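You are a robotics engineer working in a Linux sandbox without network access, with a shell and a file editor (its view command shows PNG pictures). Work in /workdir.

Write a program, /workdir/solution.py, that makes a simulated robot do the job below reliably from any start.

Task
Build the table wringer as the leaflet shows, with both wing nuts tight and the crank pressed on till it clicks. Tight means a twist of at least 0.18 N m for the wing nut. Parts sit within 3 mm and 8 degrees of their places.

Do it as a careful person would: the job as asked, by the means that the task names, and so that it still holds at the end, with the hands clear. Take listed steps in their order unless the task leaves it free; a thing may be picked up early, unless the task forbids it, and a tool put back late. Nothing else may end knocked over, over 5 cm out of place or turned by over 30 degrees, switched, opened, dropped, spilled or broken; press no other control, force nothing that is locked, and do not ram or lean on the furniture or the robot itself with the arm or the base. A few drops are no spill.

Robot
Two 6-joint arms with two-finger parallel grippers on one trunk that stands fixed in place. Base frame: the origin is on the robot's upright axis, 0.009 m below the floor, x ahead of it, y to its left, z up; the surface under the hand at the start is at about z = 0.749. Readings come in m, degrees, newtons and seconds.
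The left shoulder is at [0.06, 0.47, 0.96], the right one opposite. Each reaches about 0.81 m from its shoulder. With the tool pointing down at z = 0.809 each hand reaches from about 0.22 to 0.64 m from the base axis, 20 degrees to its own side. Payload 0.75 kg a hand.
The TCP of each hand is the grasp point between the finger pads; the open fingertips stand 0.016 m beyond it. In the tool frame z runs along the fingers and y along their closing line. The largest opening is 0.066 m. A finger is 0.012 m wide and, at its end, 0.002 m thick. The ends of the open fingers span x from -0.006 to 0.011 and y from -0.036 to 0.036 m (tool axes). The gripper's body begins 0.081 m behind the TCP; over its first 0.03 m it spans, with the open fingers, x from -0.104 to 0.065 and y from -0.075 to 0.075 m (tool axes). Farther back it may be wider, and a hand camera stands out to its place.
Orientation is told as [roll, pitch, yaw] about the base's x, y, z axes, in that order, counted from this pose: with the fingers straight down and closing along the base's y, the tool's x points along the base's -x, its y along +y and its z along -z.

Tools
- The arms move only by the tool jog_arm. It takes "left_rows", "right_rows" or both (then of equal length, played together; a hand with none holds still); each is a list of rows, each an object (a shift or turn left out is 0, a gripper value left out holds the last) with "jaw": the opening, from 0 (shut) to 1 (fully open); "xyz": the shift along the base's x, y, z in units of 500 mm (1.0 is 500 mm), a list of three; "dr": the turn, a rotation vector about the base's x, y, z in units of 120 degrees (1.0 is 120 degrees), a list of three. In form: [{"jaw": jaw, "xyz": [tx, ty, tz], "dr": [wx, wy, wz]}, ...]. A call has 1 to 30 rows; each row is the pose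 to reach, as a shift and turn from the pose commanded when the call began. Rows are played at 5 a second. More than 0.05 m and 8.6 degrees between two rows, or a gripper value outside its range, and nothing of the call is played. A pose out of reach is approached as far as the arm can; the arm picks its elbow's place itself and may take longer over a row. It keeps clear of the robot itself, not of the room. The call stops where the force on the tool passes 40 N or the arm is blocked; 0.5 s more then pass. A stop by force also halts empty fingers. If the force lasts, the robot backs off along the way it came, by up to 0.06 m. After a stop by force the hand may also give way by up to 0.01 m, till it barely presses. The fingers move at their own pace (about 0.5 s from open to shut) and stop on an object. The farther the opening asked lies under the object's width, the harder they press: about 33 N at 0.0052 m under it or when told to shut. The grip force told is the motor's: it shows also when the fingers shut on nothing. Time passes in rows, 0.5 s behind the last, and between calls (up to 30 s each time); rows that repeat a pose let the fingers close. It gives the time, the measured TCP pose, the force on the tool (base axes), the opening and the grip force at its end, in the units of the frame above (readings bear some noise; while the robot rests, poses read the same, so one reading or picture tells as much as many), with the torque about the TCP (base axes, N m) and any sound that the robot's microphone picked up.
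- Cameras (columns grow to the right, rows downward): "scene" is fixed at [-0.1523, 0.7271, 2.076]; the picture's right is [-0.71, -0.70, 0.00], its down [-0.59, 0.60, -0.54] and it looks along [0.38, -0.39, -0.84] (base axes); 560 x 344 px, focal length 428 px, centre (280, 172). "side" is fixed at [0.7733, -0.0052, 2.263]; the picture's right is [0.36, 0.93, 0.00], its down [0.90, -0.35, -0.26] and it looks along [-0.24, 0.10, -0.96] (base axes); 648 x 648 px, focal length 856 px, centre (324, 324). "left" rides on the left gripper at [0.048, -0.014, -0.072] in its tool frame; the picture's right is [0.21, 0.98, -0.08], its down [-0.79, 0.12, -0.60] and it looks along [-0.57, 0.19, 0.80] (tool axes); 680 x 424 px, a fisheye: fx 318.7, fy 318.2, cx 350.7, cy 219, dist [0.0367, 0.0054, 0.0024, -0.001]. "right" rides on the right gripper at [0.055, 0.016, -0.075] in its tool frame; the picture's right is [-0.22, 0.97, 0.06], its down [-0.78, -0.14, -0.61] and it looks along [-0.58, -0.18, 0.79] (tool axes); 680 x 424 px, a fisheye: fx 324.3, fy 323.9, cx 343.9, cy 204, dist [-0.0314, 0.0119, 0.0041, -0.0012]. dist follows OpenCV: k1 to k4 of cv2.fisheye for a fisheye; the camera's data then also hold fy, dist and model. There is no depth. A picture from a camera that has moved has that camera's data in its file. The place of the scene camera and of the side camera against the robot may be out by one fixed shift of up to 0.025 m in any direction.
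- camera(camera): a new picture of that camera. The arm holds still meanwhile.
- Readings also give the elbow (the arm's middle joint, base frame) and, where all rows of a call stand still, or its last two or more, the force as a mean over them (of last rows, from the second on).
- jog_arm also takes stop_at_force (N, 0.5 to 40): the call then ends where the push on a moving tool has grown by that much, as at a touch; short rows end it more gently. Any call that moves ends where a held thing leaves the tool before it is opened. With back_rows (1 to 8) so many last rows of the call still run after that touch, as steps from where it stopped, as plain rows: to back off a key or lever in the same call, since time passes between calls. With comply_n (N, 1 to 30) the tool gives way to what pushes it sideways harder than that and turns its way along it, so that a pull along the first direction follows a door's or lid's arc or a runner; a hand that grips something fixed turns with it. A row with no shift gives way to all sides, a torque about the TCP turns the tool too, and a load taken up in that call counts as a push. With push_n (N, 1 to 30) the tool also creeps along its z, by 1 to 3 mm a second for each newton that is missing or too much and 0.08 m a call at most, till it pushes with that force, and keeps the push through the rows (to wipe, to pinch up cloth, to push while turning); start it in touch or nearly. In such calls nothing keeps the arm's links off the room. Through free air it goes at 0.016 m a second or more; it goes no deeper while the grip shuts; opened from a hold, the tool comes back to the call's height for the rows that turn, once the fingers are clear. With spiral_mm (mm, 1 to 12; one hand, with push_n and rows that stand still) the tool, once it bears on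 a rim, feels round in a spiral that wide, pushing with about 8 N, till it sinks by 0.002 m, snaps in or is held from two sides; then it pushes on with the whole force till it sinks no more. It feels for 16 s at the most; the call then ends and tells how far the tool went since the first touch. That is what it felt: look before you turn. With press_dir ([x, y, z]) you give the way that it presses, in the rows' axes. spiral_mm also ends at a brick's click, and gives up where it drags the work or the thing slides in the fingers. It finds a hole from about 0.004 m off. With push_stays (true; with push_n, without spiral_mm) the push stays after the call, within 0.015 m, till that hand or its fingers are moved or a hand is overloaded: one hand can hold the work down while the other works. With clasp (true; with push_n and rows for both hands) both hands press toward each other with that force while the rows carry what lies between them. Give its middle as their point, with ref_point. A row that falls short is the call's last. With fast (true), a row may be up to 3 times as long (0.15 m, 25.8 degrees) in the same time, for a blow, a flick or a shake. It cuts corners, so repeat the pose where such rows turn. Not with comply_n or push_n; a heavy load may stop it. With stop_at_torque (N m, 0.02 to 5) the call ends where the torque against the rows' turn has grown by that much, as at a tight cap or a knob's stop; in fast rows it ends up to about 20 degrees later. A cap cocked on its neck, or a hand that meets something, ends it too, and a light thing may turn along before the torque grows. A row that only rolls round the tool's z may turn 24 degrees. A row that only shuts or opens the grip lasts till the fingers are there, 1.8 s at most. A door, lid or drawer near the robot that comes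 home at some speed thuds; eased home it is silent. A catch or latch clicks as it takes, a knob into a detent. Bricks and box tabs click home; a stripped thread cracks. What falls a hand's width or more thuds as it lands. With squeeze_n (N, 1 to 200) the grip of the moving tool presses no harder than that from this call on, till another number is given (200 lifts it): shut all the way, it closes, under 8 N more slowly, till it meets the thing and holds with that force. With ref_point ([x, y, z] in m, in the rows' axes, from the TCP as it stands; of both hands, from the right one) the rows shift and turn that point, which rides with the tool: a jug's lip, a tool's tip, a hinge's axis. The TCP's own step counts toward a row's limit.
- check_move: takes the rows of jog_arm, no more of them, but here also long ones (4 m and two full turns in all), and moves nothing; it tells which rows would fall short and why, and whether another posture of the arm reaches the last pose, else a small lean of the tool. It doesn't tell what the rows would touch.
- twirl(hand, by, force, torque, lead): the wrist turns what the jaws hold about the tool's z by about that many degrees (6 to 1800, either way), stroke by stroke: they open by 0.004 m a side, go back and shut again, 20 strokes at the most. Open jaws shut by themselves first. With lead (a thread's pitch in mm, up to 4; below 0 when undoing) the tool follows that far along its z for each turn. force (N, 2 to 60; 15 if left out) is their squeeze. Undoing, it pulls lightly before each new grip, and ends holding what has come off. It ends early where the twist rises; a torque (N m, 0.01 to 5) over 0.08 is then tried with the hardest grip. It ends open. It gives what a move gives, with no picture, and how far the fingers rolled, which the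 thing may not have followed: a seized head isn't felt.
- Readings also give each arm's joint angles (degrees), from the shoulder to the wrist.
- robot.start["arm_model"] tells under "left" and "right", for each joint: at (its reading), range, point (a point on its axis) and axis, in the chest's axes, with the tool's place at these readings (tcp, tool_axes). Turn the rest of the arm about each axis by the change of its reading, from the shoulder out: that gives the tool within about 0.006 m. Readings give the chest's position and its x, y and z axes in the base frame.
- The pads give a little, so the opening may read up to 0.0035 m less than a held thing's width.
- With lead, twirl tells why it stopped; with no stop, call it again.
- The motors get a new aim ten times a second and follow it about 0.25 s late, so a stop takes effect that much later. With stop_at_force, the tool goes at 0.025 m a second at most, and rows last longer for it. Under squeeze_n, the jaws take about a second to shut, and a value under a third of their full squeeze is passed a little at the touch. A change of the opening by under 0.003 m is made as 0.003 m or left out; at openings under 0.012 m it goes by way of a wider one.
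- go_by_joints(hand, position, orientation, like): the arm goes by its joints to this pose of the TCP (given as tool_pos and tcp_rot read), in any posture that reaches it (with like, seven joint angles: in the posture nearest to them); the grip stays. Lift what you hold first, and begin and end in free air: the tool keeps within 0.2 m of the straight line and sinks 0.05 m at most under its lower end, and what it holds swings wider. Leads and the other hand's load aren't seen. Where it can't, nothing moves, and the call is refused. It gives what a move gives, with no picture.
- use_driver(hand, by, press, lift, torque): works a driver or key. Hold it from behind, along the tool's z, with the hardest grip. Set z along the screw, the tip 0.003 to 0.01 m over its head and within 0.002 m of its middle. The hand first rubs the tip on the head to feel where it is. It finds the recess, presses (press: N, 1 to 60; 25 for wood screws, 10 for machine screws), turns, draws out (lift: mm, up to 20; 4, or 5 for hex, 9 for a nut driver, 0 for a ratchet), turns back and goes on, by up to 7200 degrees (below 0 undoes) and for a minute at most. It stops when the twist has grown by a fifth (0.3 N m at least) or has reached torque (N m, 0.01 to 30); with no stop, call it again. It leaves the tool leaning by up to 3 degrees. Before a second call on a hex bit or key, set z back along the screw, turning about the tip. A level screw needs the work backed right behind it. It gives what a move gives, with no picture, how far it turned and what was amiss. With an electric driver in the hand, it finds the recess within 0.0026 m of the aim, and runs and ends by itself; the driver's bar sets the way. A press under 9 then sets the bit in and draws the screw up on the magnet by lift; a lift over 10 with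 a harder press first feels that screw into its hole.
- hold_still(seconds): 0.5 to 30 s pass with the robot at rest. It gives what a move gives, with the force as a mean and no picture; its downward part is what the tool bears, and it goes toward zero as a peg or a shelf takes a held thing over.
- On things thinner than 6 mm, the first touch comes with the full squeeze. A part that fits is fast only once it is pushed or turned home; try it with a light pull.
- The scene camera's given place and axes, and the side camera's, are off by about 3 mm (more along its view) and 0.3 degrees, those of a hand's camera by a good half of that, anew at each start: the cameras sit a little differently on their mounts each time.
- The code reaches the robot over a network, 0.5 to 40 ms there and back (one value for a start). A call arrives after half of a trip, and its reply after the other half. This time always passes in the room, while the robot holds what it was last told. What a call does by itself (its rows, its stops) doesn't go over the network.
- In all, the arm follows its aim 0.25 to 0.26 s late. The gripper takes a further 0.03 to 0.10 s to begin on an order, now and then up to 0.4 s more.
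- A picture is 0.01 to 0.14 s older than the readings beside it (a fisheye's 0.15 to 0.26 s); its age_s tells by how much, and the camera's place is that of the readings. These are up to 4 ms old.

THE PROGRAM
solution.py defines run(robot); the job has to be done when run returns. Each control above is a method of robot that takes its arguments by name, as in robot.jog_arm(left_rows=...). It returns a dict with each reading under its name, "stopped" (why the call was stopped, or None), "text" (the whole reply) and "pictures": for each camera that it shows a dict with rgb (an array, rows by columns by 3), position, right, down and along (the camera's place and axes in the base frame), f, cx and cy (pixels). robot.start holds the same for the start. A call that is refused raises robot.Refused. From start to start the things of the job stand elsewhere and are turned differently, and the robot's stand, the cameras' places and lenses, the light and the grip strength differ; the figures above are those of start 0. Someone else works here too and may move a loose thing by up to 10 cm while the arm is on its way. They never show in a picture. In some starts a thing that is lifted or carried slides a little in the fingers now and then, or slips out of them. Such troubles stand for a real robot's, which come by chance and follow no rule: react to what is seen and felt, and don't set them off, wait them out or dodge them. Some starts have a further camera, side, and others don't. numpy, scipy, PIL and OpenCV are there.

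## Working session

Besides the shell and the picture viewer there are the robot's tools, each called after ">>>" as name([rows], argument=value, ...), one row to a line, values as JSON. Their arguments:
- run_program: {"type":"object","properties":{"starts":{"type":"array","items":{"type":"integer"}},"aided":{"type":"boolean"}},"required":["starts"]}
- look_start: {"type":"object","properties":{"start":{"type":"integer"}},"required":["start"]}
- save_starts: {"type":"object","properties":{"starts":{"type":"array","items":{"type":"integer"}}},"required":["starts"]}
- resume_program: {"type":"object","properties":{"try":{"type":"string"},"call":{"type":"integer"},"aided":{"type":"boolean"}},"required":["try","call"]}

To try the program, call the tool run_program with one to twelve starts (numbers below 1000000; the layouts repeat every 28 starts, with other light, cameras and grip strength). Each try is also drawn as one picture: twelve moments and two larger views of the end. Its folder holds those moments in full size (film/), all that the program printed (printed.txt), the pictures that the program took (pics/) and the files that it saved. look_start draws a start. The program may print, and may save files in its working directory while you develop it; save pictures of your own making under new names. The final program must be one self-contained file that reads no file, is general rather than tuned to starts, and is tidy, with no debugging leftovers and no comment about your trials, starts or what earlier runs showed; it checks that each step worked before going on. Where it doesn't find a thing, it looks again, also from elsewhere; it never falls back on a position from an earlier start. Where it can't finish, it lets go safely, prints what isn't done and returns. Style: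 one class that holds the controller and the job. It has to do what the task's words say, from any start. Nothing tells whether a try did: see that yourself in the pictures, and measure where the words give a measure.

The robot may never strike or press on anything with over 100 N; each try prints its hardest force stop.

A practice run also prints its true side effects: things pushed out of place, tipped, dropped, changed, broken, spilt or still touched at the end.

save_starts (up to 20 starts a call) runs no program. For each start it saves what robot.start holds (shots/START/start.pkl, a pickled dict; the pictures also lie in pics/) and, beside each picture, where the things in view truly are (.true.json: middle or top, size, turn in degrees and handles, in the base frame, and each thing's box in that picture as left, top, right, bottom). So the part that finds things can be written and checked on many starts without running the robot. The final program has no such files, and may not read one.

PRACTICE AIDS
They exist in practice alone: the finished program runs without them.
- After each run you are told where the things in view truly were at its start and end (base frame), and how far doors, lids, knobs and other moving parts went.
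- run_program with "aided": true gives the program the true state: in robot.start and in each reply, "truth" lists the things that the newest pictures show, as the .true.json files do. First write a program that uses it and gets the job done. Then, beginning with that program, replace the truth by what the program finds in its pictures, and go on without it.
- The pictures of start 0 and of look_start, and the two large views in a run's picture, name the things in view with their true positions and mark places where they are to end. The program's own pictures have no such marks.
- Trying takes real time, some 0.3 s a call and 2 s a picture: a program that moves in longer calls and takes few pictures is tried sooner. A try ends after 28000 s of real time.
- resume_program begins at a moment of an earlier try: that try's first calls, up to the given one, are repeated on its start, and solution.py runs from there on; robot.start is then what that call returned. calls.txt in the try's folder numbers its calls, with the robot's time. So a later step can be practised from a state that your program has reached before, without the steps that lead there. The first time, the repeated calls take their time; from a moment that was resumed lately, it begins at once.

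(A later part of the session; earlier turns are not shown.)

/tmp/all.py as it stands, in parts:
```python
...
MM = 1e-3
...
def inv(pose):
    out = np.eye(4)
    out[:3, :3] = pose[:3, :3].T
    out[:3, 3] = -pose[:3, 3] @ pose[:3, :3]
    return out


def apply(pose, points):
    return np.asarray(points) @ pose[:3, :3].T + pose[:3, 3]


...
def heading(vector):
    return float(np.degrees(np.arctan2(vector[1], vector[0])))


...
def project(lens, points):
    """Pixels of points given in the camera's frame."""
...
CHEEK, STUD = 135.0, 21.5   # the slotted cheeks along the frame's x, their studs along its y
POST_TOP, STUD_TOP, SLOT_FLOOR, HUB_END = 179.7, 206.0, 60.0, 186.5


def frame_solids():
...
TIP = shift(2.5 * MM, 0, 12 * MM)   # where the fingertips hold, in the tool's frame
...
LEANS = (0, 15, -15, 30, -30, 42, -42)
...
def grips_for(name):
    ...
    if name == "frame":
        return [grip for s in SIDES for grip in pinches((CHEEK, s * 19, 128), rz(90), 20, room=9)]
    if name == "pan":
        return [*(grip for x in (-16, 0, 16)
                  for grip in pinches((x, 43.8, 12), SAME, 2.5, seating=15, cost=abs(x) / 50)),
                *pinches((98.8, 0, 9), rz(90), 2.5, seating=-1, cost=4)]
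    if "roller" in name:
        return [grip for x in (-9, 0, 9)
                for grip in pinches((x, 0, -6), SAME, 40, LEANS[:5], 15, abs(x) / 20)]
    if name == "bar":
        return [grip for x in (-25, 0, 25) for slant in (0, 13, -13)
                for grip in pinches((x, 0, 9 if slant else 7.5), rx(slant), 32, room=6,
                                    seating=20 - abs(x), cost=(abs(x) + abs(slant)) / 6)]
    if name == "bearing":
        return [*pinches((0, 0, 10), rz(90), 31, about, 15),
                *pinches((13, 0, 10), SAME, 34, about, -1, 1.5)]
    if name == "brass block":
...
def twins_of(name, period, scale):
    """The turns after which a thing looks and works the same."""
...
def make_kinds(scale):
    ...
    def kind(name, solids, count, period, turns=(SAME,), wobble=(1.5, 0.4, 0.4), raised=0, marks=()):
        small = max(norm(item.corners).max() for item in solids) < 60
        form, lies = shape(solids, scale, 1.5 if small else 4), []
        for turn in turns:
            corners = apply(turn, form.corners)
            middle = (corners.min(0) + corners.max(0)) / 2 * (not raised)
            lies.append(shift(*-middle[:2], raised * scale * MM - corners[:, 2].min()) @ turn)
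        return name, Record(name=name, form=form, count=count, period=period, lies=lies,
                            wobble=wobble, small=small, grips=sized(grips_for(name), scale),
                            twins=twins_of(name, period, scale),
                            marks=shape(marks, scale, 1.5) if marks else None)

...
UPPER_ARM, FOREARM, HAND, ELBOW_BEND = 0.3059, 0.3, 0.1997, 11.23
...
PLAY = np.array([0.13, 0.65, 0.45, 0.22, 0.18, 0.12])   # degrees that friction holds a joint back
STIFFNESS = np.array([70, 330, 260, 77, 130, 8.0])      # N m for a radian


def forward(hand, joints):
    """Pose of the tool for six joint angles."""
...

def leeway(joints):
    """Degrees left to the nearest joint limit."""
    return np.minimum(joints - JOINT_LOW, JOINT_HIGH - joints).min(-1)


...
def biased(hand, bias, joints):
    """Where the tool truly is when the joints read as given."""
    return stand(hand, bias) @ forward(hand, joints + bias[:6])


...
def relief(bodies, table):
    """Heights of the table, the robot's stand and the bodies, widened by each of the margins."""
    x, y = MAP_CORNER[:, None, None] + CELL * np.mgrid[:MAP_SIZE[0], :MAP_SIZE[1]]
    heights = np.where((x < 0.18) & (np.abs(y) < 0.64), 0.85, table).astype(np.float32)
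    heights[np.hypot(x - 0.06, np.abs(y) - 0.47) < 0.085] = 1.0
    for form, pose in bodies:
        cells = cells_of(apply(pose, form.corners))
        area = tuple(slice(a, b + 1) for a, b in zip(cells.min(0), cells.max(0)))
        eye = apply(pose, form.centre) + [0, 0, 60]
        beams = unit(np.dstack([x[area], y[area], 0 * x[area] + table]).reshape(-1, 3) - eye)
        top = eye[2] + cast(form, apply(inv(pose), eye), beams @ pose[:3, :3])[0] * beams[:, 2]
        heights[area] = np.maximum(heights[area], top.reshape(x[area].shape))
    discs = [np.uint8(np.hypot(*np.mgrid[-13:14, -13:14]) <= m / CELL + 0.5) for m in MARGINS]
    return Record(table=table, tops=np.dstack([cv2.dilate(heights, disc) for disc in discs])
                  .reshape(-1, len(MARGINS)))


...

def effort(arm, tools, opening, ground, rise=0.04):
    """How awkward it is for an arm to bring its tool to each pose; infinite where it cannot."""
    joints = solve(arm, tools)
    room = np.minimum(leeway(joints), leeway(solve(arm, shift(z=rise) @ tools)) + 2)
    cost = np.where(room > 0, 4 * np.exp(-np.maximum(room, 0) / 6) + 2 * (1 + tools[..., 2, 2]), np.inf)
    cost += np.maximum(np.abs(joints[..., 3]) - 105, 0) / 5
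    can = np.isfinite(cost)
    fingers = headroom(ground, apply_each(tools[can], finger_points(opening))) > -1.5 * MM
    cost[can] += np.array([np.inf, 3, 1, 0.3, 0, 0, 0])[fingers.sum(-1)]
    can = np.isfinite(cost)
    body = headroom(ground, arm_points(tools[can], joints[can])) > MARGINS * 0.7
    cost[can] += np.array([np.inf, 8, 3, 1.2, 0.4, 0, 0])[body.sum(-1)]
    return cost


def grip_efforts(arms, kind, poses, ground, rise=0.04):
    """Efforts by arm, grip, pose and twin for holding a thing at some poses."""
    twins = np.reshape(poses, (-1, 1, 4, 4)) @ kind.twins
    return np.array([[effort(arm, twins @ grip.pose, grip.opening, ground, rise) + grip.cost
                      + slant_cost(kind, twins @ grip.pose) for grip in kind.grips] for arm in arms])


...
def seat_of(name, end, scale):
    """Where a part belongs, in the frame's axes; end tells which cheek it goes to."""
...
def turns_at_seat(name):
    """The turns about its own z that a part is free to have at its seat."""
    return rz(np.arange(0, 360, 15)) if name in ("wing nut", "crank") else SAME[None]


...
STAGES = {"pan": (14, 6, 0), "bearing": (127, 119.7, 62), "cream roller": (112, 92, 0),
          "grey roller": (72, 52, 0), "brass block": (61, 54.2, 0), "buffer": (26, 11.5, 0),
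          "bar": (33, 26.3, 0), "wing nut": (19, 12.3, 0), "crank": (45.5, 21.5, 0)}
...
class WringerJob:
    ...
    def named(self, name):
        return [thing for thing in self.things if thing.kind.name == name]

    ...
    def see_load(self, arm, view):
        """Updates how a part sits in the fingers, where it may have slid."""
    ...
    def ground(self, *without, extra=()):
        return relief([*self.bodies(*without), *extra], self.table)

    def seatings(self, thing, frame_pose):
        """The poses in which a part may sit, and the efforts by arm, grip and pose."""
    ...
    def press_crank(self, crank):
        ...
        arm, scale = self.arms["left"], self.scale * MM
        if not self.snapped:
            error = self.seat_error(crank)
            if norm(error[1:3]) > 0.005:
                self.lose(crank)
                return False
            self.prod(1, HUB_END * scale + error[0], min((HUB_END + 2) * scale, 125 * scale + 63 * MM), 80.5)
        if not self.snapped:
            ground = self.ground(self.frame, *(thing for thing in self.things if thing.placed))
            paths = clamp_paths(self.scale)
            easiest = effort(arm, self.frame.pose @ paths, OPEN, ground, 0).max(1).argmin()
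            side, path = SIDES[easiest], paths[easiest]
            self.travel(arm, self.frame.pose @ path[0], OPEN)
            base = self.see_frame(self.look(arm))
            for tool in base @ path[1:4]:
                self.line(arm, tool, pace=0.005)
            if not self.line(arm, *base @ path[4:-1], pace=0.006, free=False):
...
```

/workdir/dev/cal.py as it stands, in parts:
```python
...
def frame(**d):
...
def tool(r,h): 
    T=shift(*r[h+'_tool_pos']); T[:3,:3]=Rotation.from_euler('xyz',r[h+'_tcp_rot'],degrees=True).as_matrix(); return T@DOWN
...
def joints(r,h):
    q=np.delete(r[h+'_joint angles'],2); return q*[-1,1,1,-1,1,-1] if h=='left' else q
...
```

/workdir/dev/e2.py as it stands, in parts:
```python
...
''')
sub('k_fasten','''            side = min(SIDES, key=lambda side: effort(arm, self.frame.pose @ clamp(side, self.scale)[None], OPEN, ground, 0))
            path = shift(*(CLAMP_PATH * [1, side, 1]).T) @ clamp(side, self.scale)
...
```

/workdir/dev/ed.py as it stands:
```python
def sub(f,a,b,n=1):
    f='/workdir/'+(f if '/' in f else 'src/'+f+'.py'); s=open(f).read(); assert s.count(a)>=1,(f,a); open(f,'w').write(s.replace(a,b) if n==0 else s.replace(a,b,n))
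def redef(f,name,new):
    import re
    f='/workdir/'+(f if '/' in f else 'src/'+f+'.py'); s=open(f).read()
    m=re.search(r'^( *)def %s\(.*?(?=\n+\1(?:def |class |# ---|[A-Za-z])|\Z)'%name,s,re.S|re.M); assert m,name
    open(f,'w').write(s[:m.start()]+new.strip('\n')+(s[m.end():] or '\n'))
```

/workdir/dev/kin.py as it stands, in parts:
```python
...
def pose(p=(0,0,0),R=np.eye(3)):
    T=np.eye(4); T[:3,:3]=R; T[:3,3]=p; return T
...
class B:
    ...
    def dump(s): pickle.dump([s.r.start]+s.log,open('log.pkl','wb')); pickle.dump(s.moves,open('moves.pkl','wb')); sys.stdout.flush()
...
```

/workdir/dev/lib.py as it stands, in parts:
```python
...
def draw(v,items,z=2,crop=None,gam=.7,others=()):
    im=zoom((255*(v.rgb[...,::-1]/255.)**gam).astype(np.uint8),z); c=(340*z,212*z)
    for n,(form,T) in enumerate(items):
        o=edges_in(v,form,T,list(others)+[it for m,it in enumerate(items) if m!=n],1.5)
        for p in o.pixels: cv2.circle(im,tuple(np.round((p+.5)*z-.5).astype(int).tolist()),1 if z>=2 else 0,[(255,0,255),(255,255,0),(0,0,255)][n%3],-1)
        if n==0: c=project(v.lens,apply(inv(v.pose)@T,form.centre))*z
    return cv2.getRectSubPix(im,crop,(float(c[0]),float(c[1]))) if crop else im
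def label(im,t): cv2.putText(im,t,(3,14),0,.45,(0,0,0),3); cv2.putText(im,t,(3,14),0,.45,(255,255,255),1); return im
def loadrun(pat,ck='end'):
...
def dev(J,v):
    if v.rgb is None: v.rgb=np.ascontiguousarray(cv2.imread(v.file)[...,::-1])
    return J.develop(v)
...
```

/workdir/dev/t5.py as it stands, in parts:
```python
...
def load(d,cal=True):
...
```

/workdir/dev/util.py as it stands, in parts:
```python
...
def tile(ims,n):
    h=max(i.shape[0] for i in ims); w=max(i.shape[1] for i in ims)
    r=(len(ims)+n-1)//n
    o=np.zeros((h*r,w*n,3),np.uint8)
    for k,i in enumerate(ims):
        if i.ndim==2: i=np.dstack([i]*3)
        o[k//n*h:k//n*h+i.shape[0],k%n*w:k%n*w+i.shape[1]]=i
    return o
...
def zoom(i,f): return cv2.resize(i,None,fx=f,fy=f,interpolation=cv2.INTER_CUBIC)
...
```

```bash
cd /workdir/dev && python - <<'E'
from ed import *
sub('k_fasten','''ground = self.ground(self.frame, *(thing for thing in self.things if thing.placed))''','''ground = self.ground(self.frame, *(thing for thing in self.things if thing.kind.name in STAGES))''')
sub('f_plan','''        heights[area] = np.maximum(heights[area], top.reshape(x[area].shape))''','''        top = np.where(top > table, np.maximum(top, table + 6 * MM), table)
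        heights[area] = np.maximum(heights[area], top.reshape(x[area].shape))''')
sub('d_arm','''def leeway(joints):''','''def payload(joints):
    """The weight at the tool that the shoulder can just lift."""
    _, shoulder, elbow, twist, pitch, _ = np.radians(np.moveaxis(joints, -1, 0))
    slope = shoulder + elbow
    spans = np.stack([UPPER_ARM * np.sin(shoulder + np.radians(ELBOW_BEND)), FOREARM * np.sin(slope),
                      HAND * (np.sin(slope) * np.cos(pitch) + np.cos(slope) * np.sin(pitch) * np.cos(twist))], -1)
    return (SHOULDER_TORQUE - spans @ OWN_WEIGHTS) / np.maximum(spans.sum(-1), 0.1)


def leeway(joints):''')
sub('d_arm','''# N m for a radian
''','''# N m for a radian
SHOULDER_TORQUE = 12.05                                 # N m
OWN_WEIGHTS = np.array([20.9, 12.9, 3.9])               # N that act at the end of each link
''')
sub('f_plan','def effort(arm, tools, opening, ground, rise=0.04):','def effort(arm, tools, opening, ground, rise=0.04, weight=0):')
sub('f_plan','''    cost += np.maximum(np.abs(joints[..., 3]) - 105, 0) / 5
''','''    cost += np.maximum(np.abs(joints[..., 3]) - 105, 0) / 5
    if weight:
        spare = payload(joints) - weight
        cost += np.where(spare > -0.3, 40 * np.exp(-3 * np.maximum(spare, -0.3)), np.inf)
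''')
sub('f_plan','grip.opening, ground, rise) + grip.cost','grip.opening, ground, rise, kind.weight) + grip.cost')
sub('c_parts','''                            twins=twins_of(name, period, scale),''','''                            twins=twins_of(name, period, scale), weight=WEIGHTS.get(name, 0) * scale ** 3,''')
sub('c_parts','''179.7, 206.0, 60.0, 186.5
''','''179.7, 206.0, 60.0, 186.5
WEIGHTS = {"cream roller": 5.3, "grey roller": 5.2, "bar": 4.7, "brass block": 1.7, "crank": 0.8}   # N
''')
sub('c_parts','SAME, 40, LEANS[:5], 15,','SAME, 40, LEANS, 15,')
E
cat pall p2.py | head -60; python - <<'E'
from lib import *
J,V,seen=loadrun('043_start35','cran1'); t=J.named('crank')[0]; a=J.arms['left']
print(J.frame.pose[:3,3],heading(J.frame.pose[:3,0]))
S=J.frame.pose@seat_of('crank',1,J.scale)@turns_at_seat('crank')
G=np.array([g.pose for g in t.kind.grips if g.seats]); T=(S[:,None]@G)
for nm,g in (('none',relief([],J.table)),('all',J.ground(t)),*((x.kind.name,J.ground(t,x)) for x in J.things if x.kind.name in('frame','leaflet','bar','wing nut','cream roller','grey roller') or x.kind.name not in J.kinds)):
    print(nm,effort(a,T,.04,g,0).min().round(1),effort(a,T,.04,g,0.01).min().round(1),end='; ')
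for x in J.things: print(x.kind.name,None if x.pose is None else (inv(J.frame.pose)@x.pose)[:3,3]*1e3/J.scale,end=' ')
E
```

```text
#!/bin/bash
cd /workdir; dev/par p1.py $@ | sort -n; cd dev; python -c "
from util import *
cv2.imwrite('a.png',tile([cv2.imread('/tmp/L%02d.png'%s) for s in range(28)],4))"
from p1 import *
# caches worlds after the tow
def save(J,s): pickle.dump([(t.kind.name,t.pose) for t in J.things],open('/tmp/w%d.pkl'%s,'wb'))
def towed_world(s,upto=None):
    J=world(s)
    for t,(n,p) in zip(J.things,pickle.load(open('/tmp/w%d.pkl'%s,'rb'))): t.pose=p
    for n in STAGES:
        for t,e in zip(J.named(n),SIDES): t.end=e
    for n in list(STAGES)[:list(STAGES).index(upto)]:
        for t in J.named(n): t.pose=J.frame.pose@seat_of(n,t.end,J.scale)
    return J
if __name__=='__main__':
  for s in range(28)[int(sys.argv[1])::2]:
    J=world(s); c,pulls=J.next_pulls(); sw=np.vstack([p.poses for p in pulls]); out=''
    for t in J.in_the_way(sw):
        try: t.pose=J.next_leg(t,sw).settled
        except Setback: out+=' %s:FAIL'%t.kind.name[:3]
    J.frame.pose=sw[-1]; save(J,s); J=towed_world(s,'crank'); t=J.named('crank')[0]; A=list(J.arms.values())
    f=J.seatings(t,J.frame.pose)[1].min(-1); h=grip_efforts(A,t.kind,t.pose,J.ground(t))[:,:,0].min(-1); S=apply(J.frame.pose,[.17,0,0])-SHOULDER['left']; m=middle(t)-SHOULDER['right']
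    print(s,'tow %.0f'%c,'r %.2f rel %.0f'%(norm(S[:2]),wrap(heading(J.frame.pose[:3,0])-heading(S))),'final',f.min(1),f.argmin(1),'here',h.min(1),h.argmin(1),'r %.2f rel %.0f'%(norm(m[:2]),wrap(heading(t.pose[:3,2])-heading(m))),out)
[0.49 0.38 0.74] 77.83279982667808
none 0.3 0.3; all 6.8 6.8; frame 6.8 6.8; leaflet 6.8 6.8; bar 2.0 2.0; grey roller 6.8 6.8; cream roller 4.6 4.6; wing nut 6.4 6.4; wing nut 6.8 6.8; frame [0. 0. 0.] leaflet [-633.06 -452.59   -8.12] bar [  0.3    0.22 178.18] grey roller [ -1.4   -0.25 121.1 ] pan [ 1.51 -0.2   7.19] cream roller [ 0.93 -0.24 82.15] rest [-398.07  115.5    -1.85] crank [-605.69  -81.85    9.68] buffer [135.45   0.09 160.99] buffer [-135.33   -0.69  160.66] brass block [135.46   1.43 127.53] brass block [-135.35    0.51  124.73] bearing [134.41  -0.35  59.7 ] bearing [-135.19    0.18   60.43] wing nut [135.16  21.08 194.14] wing nut [-135.36   21.01  193.58] 
```

```bash
cd /workdir/dev && awk '$1>=855' ../runs/043_start35/out.txt | cut -c1-130 | head -8; cat p1.py par; python - <<'E'
from lib import *
J,V,seen=loadrun('043_start35','cran1'); t=J.named('crank')[0]; a=J.arms['left']
e=J.seatings(t,J.frame.pose)[1]; print(e.min(), t.end)
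S=J.frame.pose@seat_of('crank',1,J.scale)@turns_at_seat('crank'); g0=J.ground(t)
for g in t.kind.grips:
    if g.seats:
        for op in (.04,g.opening):
            e=effort(a,S@g.pose,op,g0,.01)
            if np.isfinite(e.min()): print(op,e.min(),e.argmin()*15,g.pose[:3,2],(g.pose@TIP)[:3,3]*1e3)
E
```

```text
 855 1231 == checkpoint cran1 cpu 100
 855 1231 SETBACK no hand can reach its seat
 857 1234 SETBACK no hand can reach its seat
 859 1236 SETBACK no hand can reach its seat
 861 1238 SETBACK no hand can reach its seat
 863 1241 SETBACK no hand can reach its seat
 865 1243 SETBACK no hand can reach its seat
 867 1246 SETBACK no hand can reach its seat
from lib import *
TN={'frame':'frame','leaflet':'leaflet','top bar':'bar','drip':'pan','grey top':'grey roller','cream':'cream roller','rest':'rest','crank':'crank','buffer':'buffer','brass':'brass block','nut':'wing nut','bearing':'bearing'}
def world(s):
    J=WringerJob(Record(start=start(s))); T=things(s)
    if s<12 and not any('leaflet' in o['name'] for o in T): T=T+[o for o in things(s+28) if 'leaflet' in o['name']]
    f=[o for o in T if 'frame' in o['name']][0]; r=[o for o in T if 'rest' in o['name']][0]; J.scale=f['size'][0]/.31; J.table=f['foot_top_z'][0]; J.kinds=make_kinds(J.scale)
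    if not any('leaflet' in o['name'] for o in T): T.append(dict(name='leaflet',centre=[.79,-.18,0],yaw=-90))
    for o in T:
        n=[v for k,v in TN.items() if k in o['name']][0]; k=J.kinds[n]; y=r['yaw'] if 'roller' in n else o['yaw']
        J.things.append(Record(kind=k,pose=shift(*o['centre'][:2],J.table)@rz(y)@k.lies[0],end=1,grudges=0,seated=False,placed=False,failures=0,last_seen=None))
    J.frame=J.named('frame')[0]; A=rz(wrap(r['yaw']+90,180)); R=apply(inv(A),np.vstack([corners_of(t) for t in J.things])); J.plot=shift(*r['centre'][:2],J.table)@A@shift(.24,0,0)
    return J
S=260
def px(p): return (int((1.0-p[1])*S),int((0.98-p[0])*S))
COL={'frame':(0,140,0),'pan':(255,255,255),'bearing':(40,90,160),'brass block':(0,215,255),'buffer':(0,0,255),'cream roller':(180,230,240),'grey roller':(150,130,110),'bar':(60,220,60),'wing nut':(255,0,255),'crank':(255,160,0),'rest':(30,60,110),'leaflet':(200,200,200)}
def poly(im,k,T,fill):
    P=cv2.convexHull(np.array([px(p) for p in apply(T,k.form.corners)]))
    cv2.fillPoly(im,[P],COL[k.name]) if fill else cv2.polylines(im,[P],True,COL[k.name],1)
if __name__=='__main__':
  for s in [int(a) for a in sys.argv[2:] or range(28)][int(sys.argv[1])::2]:
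    J=world(s); t0=time.time(); im=np.full((int(0.85*S),int(1.55*S),3),50,np.uint8); im[0]=255; im[:,0]=255
    for t in J.things: poly(im,t.kind,t.pose,False)
    c,pulls=J.next_pulls(); out='%d tow %.0f x%d %.0fs'%(s,c,len(pulls),time.time()-t0)
    if pulls:
        sw=np.vstack([p.poses for p in pulls])
        J.swept=sw
        for t in J.in_the_way():
            try: l=J.next_leg(t); t.pose=getattr(l,'settled',l.stop) if l.grip.width else J.stops_for(t,1).poses[0]; out+=' %s:%.0f'%(t.kind.name[:3],l.cost)+'odd'*(not l.grip.width)
            except Setback: out+=' %s:FAIL'%t.kind.name[:3]
        for p in pulls:
            e=[p.end*.135*J.scale,0,0]; cv2.arrowedLine(im,px(apply(J.frame.pose,e)),px(apply(p.poses[-1],e)),(0,255,255),2); J.frame.pose=p.poses[-1]; poly(im,J.frame.kind,J.frame.pose,False)
    im2=im.copy(); J.swept=[]; pickle.dump([(t.kind.name,t.pose) for t in J.things],open('/tmp/w%d.pkl'%s,'wb'))
    for t in J.things: poly(im2,t.kind,t.pose,True)
    im=im//2+im2//2; cv2.circle(im,px((.06,.47)),int(.515*S),(110,110,110),1); cv2.imwrite('/tmp/L%02d.png'%s,label(im,str(s))); out+=' |'
    for n in STAGES:
        for t,e in zip(J.named(n),SIDES):
            t.end=e; out+=' '+n[:3]
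            try:
                for i in range(6):
                    l=J.next_leg(t); out+=('%.0f'%l.cost if i==0 else '')+l.arm.name[0].upper()
                    if not l.grip.width: out+='odd'
                    if l.stop is None: out+='g%d'%l.grip.cost if n=='crank' else ''; break
                    t.pose=getattr(l,'settled',l.stop)
            except Setback: m=middle(t)-SHOULDER['left']; out+='FAIL(%.2f,%.0f)'%(norm(m[:2]),wrap(heading(t.pose[:3,0])-heading(m),180))
            t.pose=J.frame.pose@seat_of(n,e,J.scale)
    print(out,'%.0fs'%(time.time()-t0),flush=True)
#!/bin/bash
export OMP_NUM_THREADS=1 OPENBLAS_NUM_THREADS=1; cd /workdir/dev; s=$1; shift; (python $s 0 $@ > o0.txt 2>&1 &  python $s 1 $@ > o1.txt 2>&1; wait); cat o0.txt o1.txt
6.286171984941923 1
0.04 6.757122400247123 240 [ 0.23  0.86 -0.45] [0.   0.   6.98]
0.04 7.224737533076333 240 [ 0.23  0.86 -0.45] [0.   0.   6.98]
0.03620275581848219 6.286171973286097 285 [ 0.23  0.86 -0.45] [0.   0.   6.98]
0.03620275581848219 6.460653884969089 285 [ 0.21  0.8  -0.56] [0.   0.   6.52]
0.04 6.757122400247123 30 [ 0.23 -0.86 -0.45] [0.   0.   6.98]
0.04 7.224737533076353 30 [ 0.23 -0.86 -0.45] [0.   0.   6.98]
0.03620275581848219 6.286171973286097 75 [ 0.23 -0.86 -0.45] [0.   0.   6.98]
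0.03620275581848219 6.460653884969089 75 [ 0.21 -0.8  -0.56] [0.   0.   6.52]
```

```bash
cd /workdir/dev && awk '$1>=811 && $1<=850' ../runs/043_start0/out.txt | cut -c1-110 | grep -v near | head -24; ls ../runs/043_start0/v08[1-3]*.jpg | tr '\n' ' ' | sed 's/..\/runs\/043_start0\///g'; cat tl
```

```text
 812 1205   load crank s21 w17 n88 [ 2.4  0.2 -3.  -7.   7.   2.4] dw -0.9
 814 1212   load crank s31 w26 n86 [-1.2 -0.2  1.7 -3.8  3.5  1. ] dw -0.9
 814 1212   frame frame s23 w24 n114 [ 1.5 -1.6  0.6  0.1 -0.1 -0.4] 
 817 1216   load crank s34 w26 n85 [-0.2 -0.1  0.2  0.7  0.5  0.6] dw -0.9
 817 1216   frame frame s28 w29 n137 [ 1.2 -1.5  0.2  0.2 -0.1 -0.5] 
 821 1221   enter crank [19.4 -0.5 -1.4  0.  -0.3  0.1] 
 823 1223   load crank s34 w29 n84 [ 0.3 -0.1  0.  -0.3 -0.   0.5] dw -0.9
 823 1223   frame frame s28 w29 n114 [ 1.4 -1.1 -0.   0.1 -0.  -0.3] 
 826 1225   load crank s35 w29 n85 [-0.2 -0.   0.2  0.5 -0.1  0.4] dw -0.9
 826 1225   frame frame s28 w29 n134 [ 1.3 -1.3  0.   0.1  0.  -0.3] 
 830 1231   enter crank [19.1 -1.4 -0.4  0.3  0.   0.2] 
 832 1232   load crank s35 w28 n84 [-0.  -0.1  0.1  0.  -0.2  0.1] dw -1.2
 832 1232   frame frame s30 w32 n120 [ 1.1 -1.6  0.2  0.1 -0.  -0.4] 
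 835 1235   load crank s34 w29 n85 [ 0.1 -0.  -0.3 -0.2  0.   0.1] dw -1.2
 835 1235   frame frame s25 w27 n138 [ 1.4 -1.6  0.2  0.2 -0.1 -0.4] 
 839 1241   enter crank [17.9 -0.6  1.   0.1 -0.4  0. ] 
 841 1242   load crank s32 w27 n81 [ 0.1 -0.  -0.  -0.2  0.1  0.1] dw -1.2
 841 1242   frame frame s28 w29 n118 [ 1.1 -1.2 -0.   0.   0.1 -0.2] 
 844 1245   load crank s31 w27 n83 [ 0.   0.1 -0.1 -0.3  0.1 -0.1] dw -1.2
 844 1245   frame frame s26 w28 n126 [ 1.6 -1.1  0.   0.1  0.  -0.2] 
 848 1251   enter crank [19.7 -0.6 -2.5 -0.  -0.   0. ] 
 850 1252   load crank s32 w26 n82 [ 0.  -0.  -0.  -0.  -0.2  0.1] dw -1.2
 850 1252   frame frame s27 w29 n119 [ 1.4 -1.1  0.1  0.1  0.  -0.2] 
v0812.jpg v0814.jpg v0817.jpg v0823.jpg v0826.jpg v0832.jpg v0835.jpg #!/usr/bin/env python
import sys,cv2,glob,numpy as np
d=sorted(glob.glob('/workdir/runs/'+sys.argv[1]))[-1]; ims=[]
for n in sys.argv[2:]:
    im=cv2.imread(d+'/v%04d.jpg'%int(n)); cv2.putText(im,n,(10,40),0,1.2,(255,255,255),3); ims.append(im)
c=1 if len(ims)==1 else 2 if len(ims)<=6 else 3
while len(ims)%c: ims.append(ims[0]*0)
im=np.vstack([np.hstack(ims[i:i+c]) for i in range(0,len(ims),c)]); s=min(1,1300/im.shape[1])
cv2.imwrite('/tmp/t.jpg',cv2.resize(im,None,fx=s,fy=s,interpolation=cv2.INTER_AREA),[1,88])
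```

```bash
cd /workdir/dev && ./tl 043_start0 817
```

```text
(no output)
```

View /tmp/t.jpg

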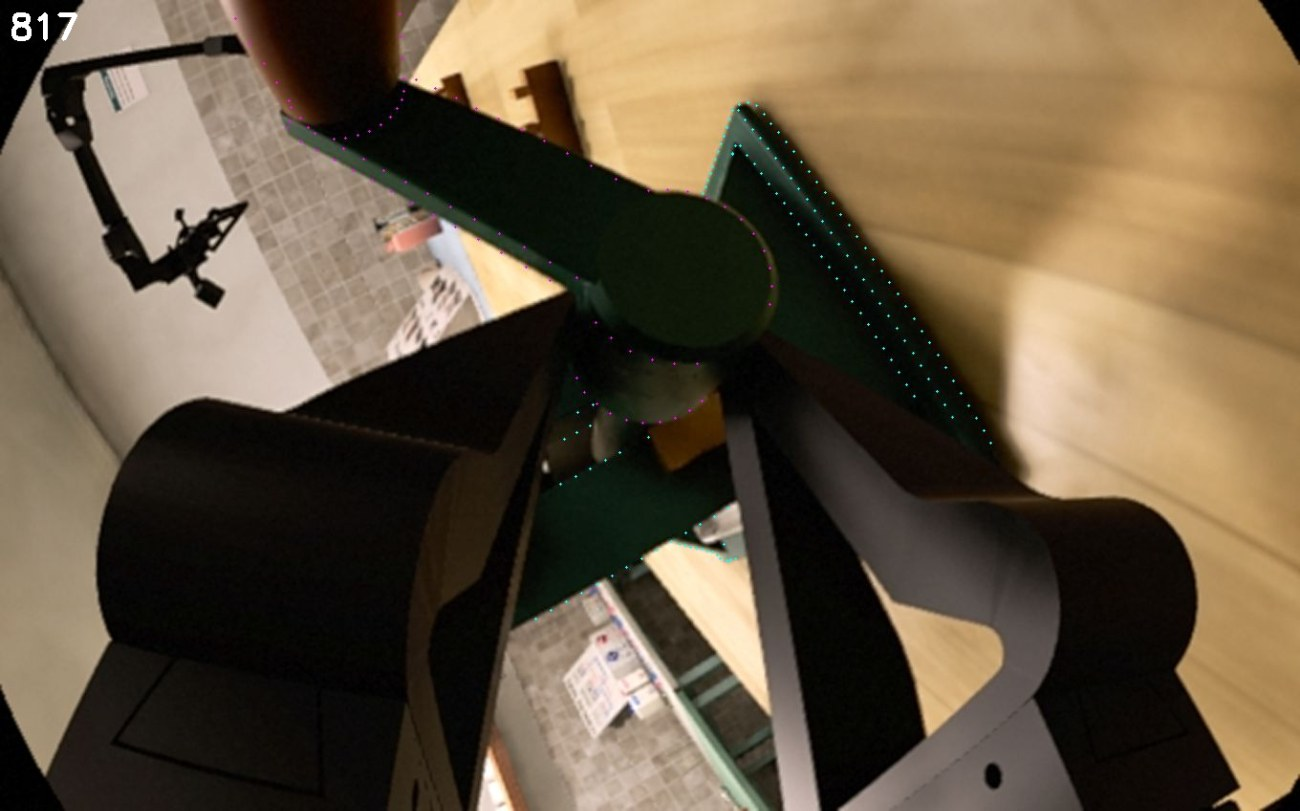

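```bash
cd /workdir && cat src/e_see.py; sed -n 1,68p src/b_shape.py; sed -n 107,150p src/b_shape.py
```

```text
# ---------------------------------------------------------------- seeing

# A paint lies inside soft bounds on log red/green, log blue/green and log brightness, each
# counted from the table's; a bound is three factors and a constant.
TINTS = {
    "table": [(26, -23, 5.5, 4.7), (0, 16, 0.3, 6.2), (-17, -7, 1.2, 6.2)],
    "green": [(-14, 4.5, -4, -1.7), (-25, -14.5, -1, -5.3)],
    "steel": [(-35, 16, -8.5, -4.4), (23, 11.5, -0.3, 5.9), (-11.5, 1, 3.4, 7.9)],
    "wood": [(-16, -7.5, -1.3, 4.2), (17, -15, -1.8, -2.9)],
    "brass": [(7.5, -20, 1.4, -5.3), (-14, -6.5, -2.6, 3.8)],
    "red": [(5, 4.5, 2, 5.6), (23, 13, -1.3, -6.4)],
    "cream": [(-61, 0, -7, -2.2), (2, -7, -7.4, 8), (22, -19, 8.8, 6.1)],
    "grey": [(-27, 5, -1.1, -3.1), (21, 18.5, 0.4, 6), (-24, 8, -18, -3.9)],
    "white": [(-33, 27, -4.3, -4.2), (41, -3, 4.7, 9.6), (-2, 0, 3.3, 7.7)],
    "black": [(0, 0, -5, -6)],
}
FIELD_OF_VIEW = 62.0


def blur(image, width):
    return cv2.GaussianBlur(image, (0, 0), width)


def colours(rgb, softness=1.0):
    level = np.log(blur(rgb.astype(np.float32), softness) + 8)
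    return level @ np.float32([[1, 0, 0], [-1, -1, 1], [0, 1, 0]])


def table_tint(pictures):
    """The commonest warm colour in a camera's pictures, which is the table's."""
    u, v, level = np.vstack([colours(rgb, 2)[:250:3, ::3].reshape(-1, 3) for rgb in pictures]).T
    warm = (level > 4.2) & (level < 5.5) & (u - v > 0.2)
    counts, us, vs = np.histogram2d(u[warm], v[warm], 100, [(-0.3, 0.7), (-0.9, 0.1)])
    i, j = np.unravel_index(cv2.GaussianBlur(counts, (0, 0), 3).argmax(), counts.shape)
    like = warm & (np.hypot(u - us[i], v - vs[j]) < 0.1)
    return np.median([u[like], v[like], level[like]], axis=1)


def paint_odds(rgb, tint):
    """For each pixel and paint, from 0 to 255, how much it looks like that paint."""
    colour = colours(rgb) - np.float32(tint)
    like = (norm(colour[::4, ::4, :2]) < 0.08) & (np.abs(colour[::4, ::4, 2]) < 0.8)
    if like.mean() > 0.03:
        colour[..., 2] -= np.median(colour[::4, ::4, 2][like])
    odds = np.zeros((*rgb.shape[:2], len(PAINTS)), np.uint8)
    for name, bounds in TINTS.items():
        inside = [0.5 + 0.5 * np.tanh((colour @ b[:3] + b[3]) / 2) for b in np.float32(bounds)]
        odds[..., PAINTS.index(name)] = 255 * np.prod(inside, 0)
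    return odds


def clear_field(lens, size, mount, opening):
    """One where a hand's camera looks past the fingers, else zero."""
    beams = rays(lens, np.dstack(np.meshgrid(np.arange(1, size[1], 3), np.arange(1, size[0], 3))))
    fingers = shape(finger_solids(opening / MM, True), 1.0, 100)
    free = np.isinf(cast_all([(fingers, inv(mount))], beams.reshape(-1, 3))[0])
    free = free.reshape(beams.shape[:2]) & (beams[..., 2] > np.cos(np.radians(FIELD_OF_VIEW)))
    clear = cv2.resize(free.astype(np.float32), size[::-1])
    return cv2.erode(clear, np.ones((7, 7)), borderValue=0)


def odds_at(view, pixels, paints):
    height, width = view.clear.shape
    x, y = np.clip(pixels[..., 0] + 0.5, 0, width - 1), np.clip(pixels[..., 1] + 0.5, 0, height - 1)
    return view.odds[y.astype(int), x.astype(int), paints] / np.float32(255)


def support(view, edge, pixels, span):
    """How well, 0 to 1, the picture shows an outline's points at the given pixels."""
    if span not in view.blurred:
        image = blur(view.rgb.astype(np.float32), 0.6 * span)
        view.blurred[span] = np.log(image + 20)
    across, along = span * edge.normals, span * edge.normals @ [[0, 1], [-1, 0]]
    step, drift = (norm(sample(view.blurred[span], pixels + d) - sample(view.blurred[span], pixels - d))
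                   for d in (across, along))
    score = np.maximum(step - drift, 0) / (step + 0.12)
    for side, paint, other in ((-1, *edge.paints), (1, *edge.paints[::-1])):
        odds = odds_at(view, pixels + side * (span + 1.5) * edge.normals,
                       np.where(paint > 0, paint, other))
        doubt = DOUBT[np.where(paint > 0, paint, other)]
        score = score * np.where(paint > 0, doubt + (1 - doubt) * odds,
                                 1 - (0.85 - 0.7 * doubt) * odds)
    return score * sample(view.clear, pixels)


DOUBT = np.array([{"wood": 0.6, "brass": 0.4, "steel": 0.3, "cream": 0.3, "white": 0.3,
                   "black": 0.3}.get(name, 0.1) for name in PAINTS])


def nearest_edges(view, edge, reach):
    """For each outline point, the likeliest edge within reach pixels across it, and its weight."""
    offsets = np.arange(-reach - 1, reach + 1.01, 0.5)
    pixels = edge.pixels + offsets[:, None, None] * edge.normals
    light = sample(view.light, pixels)
    slope = norm(light[2:] - light[:-2])
    before, here, after = slope[:-2], slope[1:-1], slope[2:]
    weight = support(view, edge, pixels[2:-2], 1.2) * ((here >= before) & (here > after))
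    offsets = offsets[2:-2, None] + 0.25 * (after - before) / np.maximum(
        2 * here - before - after, 1e-9)
    best = (weight * np.exp(-np.square(offsets / reach))).argmax(0), np.arange(len(edge.pixels))
    return edge.pixels + np.clip(offsets[best], -99, 99)[:, None] * edge.normals, weight[best]


def displaced(prior, steps, points):
    """Points of the outer frame after small motions about the prior's pivot, in its axes."""
    local = apply(inv(prior.pivot), points)
    turns = Rotation.from_rotvec(steps[:, 3:]).as_matrix()
    return apply(prior.pivot, local @ turns.transpose(0, 2, 1) + steps[:, None, :3])


def expect(form, pose, slack, axes=np.eye(4), about=None):
    """A prior for a fit; slack holds millimetres along and degrees about the given axes."""
    pivot = axes.copy()
    pivot[:3, 3] = apply(pose, form.centre) if about is None else about
    return Record(form=form, pose=pose, pivot=pivot,
                  spread=np.array(slack, float) * np.repeat([MM, np.pi / 180], 3))


def stepped(prior, step):
    return prior.pivot @ nudge(step) @ inv(prior.pivot) @ prior.pose


def edges_in(view, form, pose, others, spacing=3.0):
    back = inv(view.pose)
    return outline(view, form, back @ pose, [(f, back @ p) for f, p in others], spacing)


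def pixels_after(view, prior, edge, steps):
    points = displaced(prior, steps, apply(prior.pose, edge.points))
    return project(view.lens, apply(inv(view.pose), points))


def hunt(view, prior, others=(), count=1200):
    """Tries many poses round the prior, ever closer to the best; gives the step to that one."""
    best, dice = np.zeros(6), np.random.default_rng(0)
    for narrow, span in ((1.2, 4.0), (0.45, 2.5), (0.15, 1.2)):
        edge = edges_in(view, prior.form, stepped(prior, best), others)
        if len(edge.pixels) < 8:
            break
        some = dice.permutation(len(edge.pixels))[:120]
        edge = Record(points=edge.points[some], normals=edge.normals[some],
                      paints=edge.paints[:, some])
        steps = best + np.vstack([np.zeros(6), dice.normal(size=(count, 6))]) * prior.spread * narrow
        score = support(view, edge, pixels_after(view, prior, edge, steps), span).mean(1)
        best = steps[(score - 0.002 * np.square(steps / prior.spread).sum(1)).argmax()]
        count = count // 2
    return best


def fit(views, prior, others=(), step=np.zeros(6), reaches=(6, 3, 2)):
    """Draws a shape's outline onto the pictures' edges; tells the pose and how well it shows."""
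    probes = np.vstack([np.zeros(6), 1e-5 * np.eye(6)])
    firmness = np.diag(prior.spread ** -2.0)
    for reach in reaches:
        found = []
        for view in views:
            edge = edges_in(view, prior.form, stepped(prior, step), others)
            if len(edge.pixels) > 3:
                found.append((view, edge, *nearest_edges(view, edge, reach)))
        if not found:
            return Record(pose=prior.pose, score=0.0, weakest=0.0, count=0, firmness=firmness)
        weight, width = np.concatenate([item[3] for item in found]), max(reach / 4, 0.5)
        for _ in range(4):
            errors = np.hstack([((pixels_after(view, prior, edge, step + probes) - target)
                                 * edge.normals).sum(2) for view, edge, target, _ in found])
            slopes, errors = (errors[1:] - errors[0]) / 1e-5, errors[0]
            pull = slopes * weight / (width ** 2 + errors ** 2) / 4
            step = step - np.linalg.solve(pull @ slopes.T + firmness,
                                          pull @ errors + firmness @ step)
    met, telling = weight * np.exp(-0.5 * errors ** 2), np.square(unit(slopes[:3].T).T[:2])
    return Record(pose=stepped(prior, step), score=met.sum() / (len(met) + 5), count=len(met),
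                  weakest=((telling @ met + 0.5) / (telling.sum(1) + 2)).min(),
                  firmness=pull @ slopes.T + firmness)


def track(view, prior, others=(), count=1200):
    return fit([view], prior, others, hunt(view, prior, others, count))


def probe_of(form, lie):
    """Points inside a shape that lies on the table, their paints, and a ring of points round it."""
    dice = np.random.default_rng(0)
    points = dice.uniform(form.low, form.high, (3000, 3))
    depth = np.maximum.reduceat(points @ form.planes[:, :3].T + form.planes[:, 3], form.starts, 1)
    inside = np.flatnonzero(depth.min(1) < 0)[:60 if form.radius > 0.05 else 16]
    corners = apply(lie, form.corners)
    hull = corners[ConvexHull(corners[:, :2]).vertices, :2]
    hull = np.vstack([hull, hull[:1]])
    way = np.concatenate([[0], np.cumsum(norm(np.diff(hull, axis=0)))])
    marks = np.linspace(0, way[-1], len(inside) * 2 // 3, endpoint=False)
    ring = np.column_stack([np.interp(marks, way, hull[:, i]) for i in range(2)])
    ring += 0.014 * unit(np.roll(ring, -1, 0) - np.roll(ring, 1, 0)) @ [[0, -1], [1, 0]]
    height = min(apply(lie, form.centre)[2], 0.025)
    return Record(inside=apply(lie, points[inside]), paints=form.paints[depth[inside].argmin(1)],
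                  ring=np.insert(ring, 2, height, 1))


def likeness(views, points, paints):
    """Mean odds, over the views that show them, that points bear the given paints."""
    total = weights = 0.0
    for view in views:
        seen = apply(inv(view.pose), points)
        pixels = project(view.lens, seen)
        weight = sample(view.clear, pixels) * np.minimum(0.4 / norm(seen), 1.3) ** 3
        total, weights = total + weight * odds_at(view, pixels, paints), weights + weight
    return (total + 0.015) / (weights + 0.05)


def sweep(views, form, lie, spots, yaws, most):
    """The poses, among spots on the table and yaws, where a shape's paints show best."""
    probe = probe_of(form, lie)
    middle = norm(probe.inside[:, :2]).argmin()
    paint = np.bincount(probe.paints).argmax()
    hint = likeness(views, spots + [0, 0, probe.inside[middle, 2]], probe.paints[middle])
    spots = spots[np.argsort(-hint)[:min(900, max(1, (hint > 0.35).sum()))]]
    scores = np.array([
        likeness(views, spots[:, None] + apply(rz(yaw), probe.inside), probe.paints).mean(1)
        - 0.7 * likeness(views, spots[:, None] + apply(rz(yaw), probe.ring), paint).mean(1)
        for yaw in yaws])
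    found = []
    while len(found) < most and scores.max() > -1:
        i, j = np.unravel_index(scores.argmax(), scores.shape)
        found.append(Record(pose=shift(*spots[j]) @ rz(yaws[i]) @ lie, score=scores[i, j]))
        scores[:, norm(spots - spots[j]) < 0.025] = -1
    return found


def best_views(views, form, pose, others, count):
    """The views that show most of a shape, and from nearest."""
    points = apply(pose, form.points[::max(1, len(form.points) // 40)])

    def worth(view):
        seen = apply(inv(view.pose), points)
        front = cast_all([(f, inv(view.pose) @ p) for f, p in others], unit(seen))[0] > norm(seen)
        shown = sample(view.clear, project(view.lens, seen)) * front
        return shown.mean() ** 2 / norm(seen).mean() ** 2

    ranked = sorted(((worth(view), i) for i, view in enumerate(views)), reverse=True)[:count]
    return [views[i] for value, i in ranked if value > 0.3 * ranked[0][0]]

# ---------------------------------------------------------------- shapes made of convex solids

def solid(corners, paint, lines=(), cones=()):
    planes = ConvexHull(corners).equations
    planes = planes[np.unique(np.round(planes, 5), axis=0, return_index=True)[1]]
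    return Record(corners=np.array(corners, float), planes=planes, paint=paint,
                  lines=list(lines), cones=list(cones))


def loft(low, high, paint):
    """Convex solid between two polygons with matching corners."""
    low, high = np.array(low, float), np.array(high, float)
    lines = [*zip(low, np.roll(low, 1, 0)), *zip(high, np.roll(high, 1, 0)), *zip(low, high)]
    return solid(np.vstack([low, high]), paint, lines)


def prism(polygon, axis, low, high, paint):
    polygon = np.array(polygon, float)
    return loft(np.insert(polygon, axis, low, 1), np.insert(polygon, axis, high, 1), paint)


def box(x0, x1, y0, y1, z0, z1, paint):
    return prism([(x0, y0), (x1, y0), (x1, y1), (x0, y1)], 2, z0, z1, paint)


def circle(centre, axis, radius, count):
    a = np.arange(count) * 2 * np.pi / count
    return centre + np.insert(radius * np.column_stack([np.cos(a), np.sin(a)]), axis, 0, 1)


def lathe(origin, axis, profile, paint, bores=()):
    """Convex solid of revolution; profile and bores are (height, radius) pairs."""
    along = np.eye(3)[axis]
    count = round(8 * max(radius for _, radius in profile) ** 0.5)
    lines = []
    for height, radius in [profile[0], profile[-1], *bores]:
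        ring = circle(origin + height * along, axis, radius, count)
        lines += zip(ring, np.roll(ring, 1, 0))
    cones = [(origin + h0 * along, origin + h1 * along, r0, r1)
             for (h0, r0), (h1, r1) in zip(profile, profile[1:])]
    corners = np.vstack([circle(origin + h * along, axis, r, count) for h, r in profile])
    return solid(corners, paint, lines, cones)


def shape(solids, scale, step=2.0):
    """Joins solids given in millimetres and samples their edges every step millimetres."""
    size = scale * MM
    points, tangents, rims = [], [], []
    for item in solids:
        for a, b in item.lines:
            count = max(1, round(norm(b - a) / step))
            points += [a + (b - a) * (i + 0.5) / count for i in range(count)]
            tangents += [unit(b - a)] * count
        for a, b, r0, r1 in item.cones:
            count = round(norm(b - a) / step)
            for t in (np.arange(count) + 0.5) / max(count, 1):
                rims.append([*((a + (b - a) * t) * size), *unit(b - a),
                             (r0 + (r1 - r0) * t) * size, (r1 - r0) / norm(b - a)])
    corners = np.vstack([item.corners for item in solids]) * size
    low, high = corners.min(0), corners.max(0)
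    return Record(points=np.array(points) * size, tangents=np.array(tangents),
                  rims=np.array(rims).reshape(-1, 8), corners=corners, low=low, high=high,
                  centre=(low + high) / 2, radius=norm(high - low) / 2,
                  planes=np.vstack([item.planes for item in solids]) * [1, 1, 1, size],
                  starts=np.cumsum([0] + [len(item.planes) for item in solids[:-1]]),
                  paints=np.array([PAINTS.index(item.paint) for item in solids]))




def outline(view, form, pose, others=(), spacing=3.0):
    """The edge points of a shape that show in a view, with the paints on both their sides."""
    points, tangents = contour(form, inv(pose)[:3, 3])
    seen = apply(pose, points)
    pixels = project(view.lens, seen)
    along = project(view.lens, apply(pose, points + 1e-4 * tangents)) - pixels
    keep = sample(view.clear, pixels) > 0.9
    keep &= norm(along) * norm(seen) > 0.25e-4 * view.lens.fx
    index = np.flatnonzero(keep)
    bodies = [(form, pose), *others]
    index = index[cast_all(bodies, unit(seen[index]))[0] > norm(seen[index]) - 0.4 * MM]
    cell = np.column_stack([pixels[index] // spacing, np.abs(unit(along[index]))[:, 0] > 0.7])
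    index = index[np.unique(cell @ [4096, 2, 1], return_index=True)[1]]
    normals = unit(along[index]) @ [[0, 1], [-1, 0]]
    beside = pixels[index] + np.array([-3, -1.8, -0.6, 0.6, 1.8, 3])[:, None, None] * normals
    beams = rays(view.lens, beside.reshape(-1, 2))
    distance, paint = cast_all(bodies, beams)
    paint = paint.reshape(6, -1)
    chords = unit(np.diff((beams * np.minimum(distance, 9.0)[:, None]).reshape(6, -1, 3), axis=0))
    smooth = (chords[1:] * chords[:-1]).sum(2) > 0.97
    crease = smooth[0] & smooth[3] & ~(smooth[1] & smooth[2]) & (paint[2] > 0)
    real = (paint[0] == paint[2]) & (paint[3] == paint[5]) & ((paint[2] != paint[3]) | crease)
    index = index[real]
    return Record(index=index, points=points[index], tangents=tangents[index],
                  pixels=pixels[index], normals=normals[real], paints=paint[2:4][:, real])


def sample(image, pixels):
    """Bilinear samples of an image; zero outside it."""
    flat = pixels.reshape(-1, 2).astype(np.float32)
    count = len(flat)
    flat = np.pad(flat, ((0, 1024 - count % 1024), (0, 0))).reshape(-1, 1024, 2)
    out = cv2.remap(image, flat, None, cv2.INTER_LINEAR)
    return out.reshape(-1, *image.shape[2:])[:count].reshape(pixels.shape[:-1] + image.shape[2:])
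```

```bash
cd /workdir/dev && cat > p9.py <<'E'
from lib import *
ims=[]; items=[]
for d in sorted(glob.glob('/workdir/runs/0[34]*')):
    if not os.path.exists(d+'/views.pkl'): continue
    try: J,V,seen=loadrun(os.path.basename(d))
    except Exception as e: continue
    W=[v for v in V if getattr(v,'load',None)=='wing nut' and v.hold[2,2]<-.9 and biased(v.hand,v.bias,v.joints)[2,3]>J.table+.18 and hasattr(v,'file')]
    last=-99
    for v in W:
        if v.n-last>25: items.append((os.path.basename(d),v.n)); last=v.n
print(items); pickle.dump(items,open('/tmp/nuts.pkl','wb'))
for r,n in items[::max(1,len(items)//8)][:8]:
        J,V,seen=loadrun(r)
        v=dev(J,[v for v in V if v.n==n][0]); a=J.arms[v.hand]; a.tool=biased(a.name,a.bias,v.joints); a.hold=v.hold; a.load=J.named(v.load)[0]; J.things=[a.load]
        try: J.see_load(a,v)
        except Setback: a.load.pose=a.tool@a.hold
        T=a.load.pose; c=project(v.lens,apply(inv(v.pose)@T,a.load.kind.form.centre))*2
        ims+=[label(cv2.getRectSubPix(zoom((255*(v.rgb[...,::-1]/255.)**.7).astype(np.uint8),2),(320,200),(float(c[0]),float(c[1]))),r+' %d'%n),draw(v,[(a.load.kind.form,T)],z=2,crop=(320,200))]
cv2.imwrite('/tmp/t.jpg',tile(ims,4))
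E
python p9.py
```

```text
[('043_start0', 556), ('043_start0', 685), ('043_start15', 604), ('043_start15', 639), ('043_start15', 676), ('043_start15', 712), ('043_start15', 747), ('043_start15', 849), ('043_start33', 579), ('043_start33', 715), ('043_start33', 743), ('043_start35', 633), ('043_start35', 762)]
```

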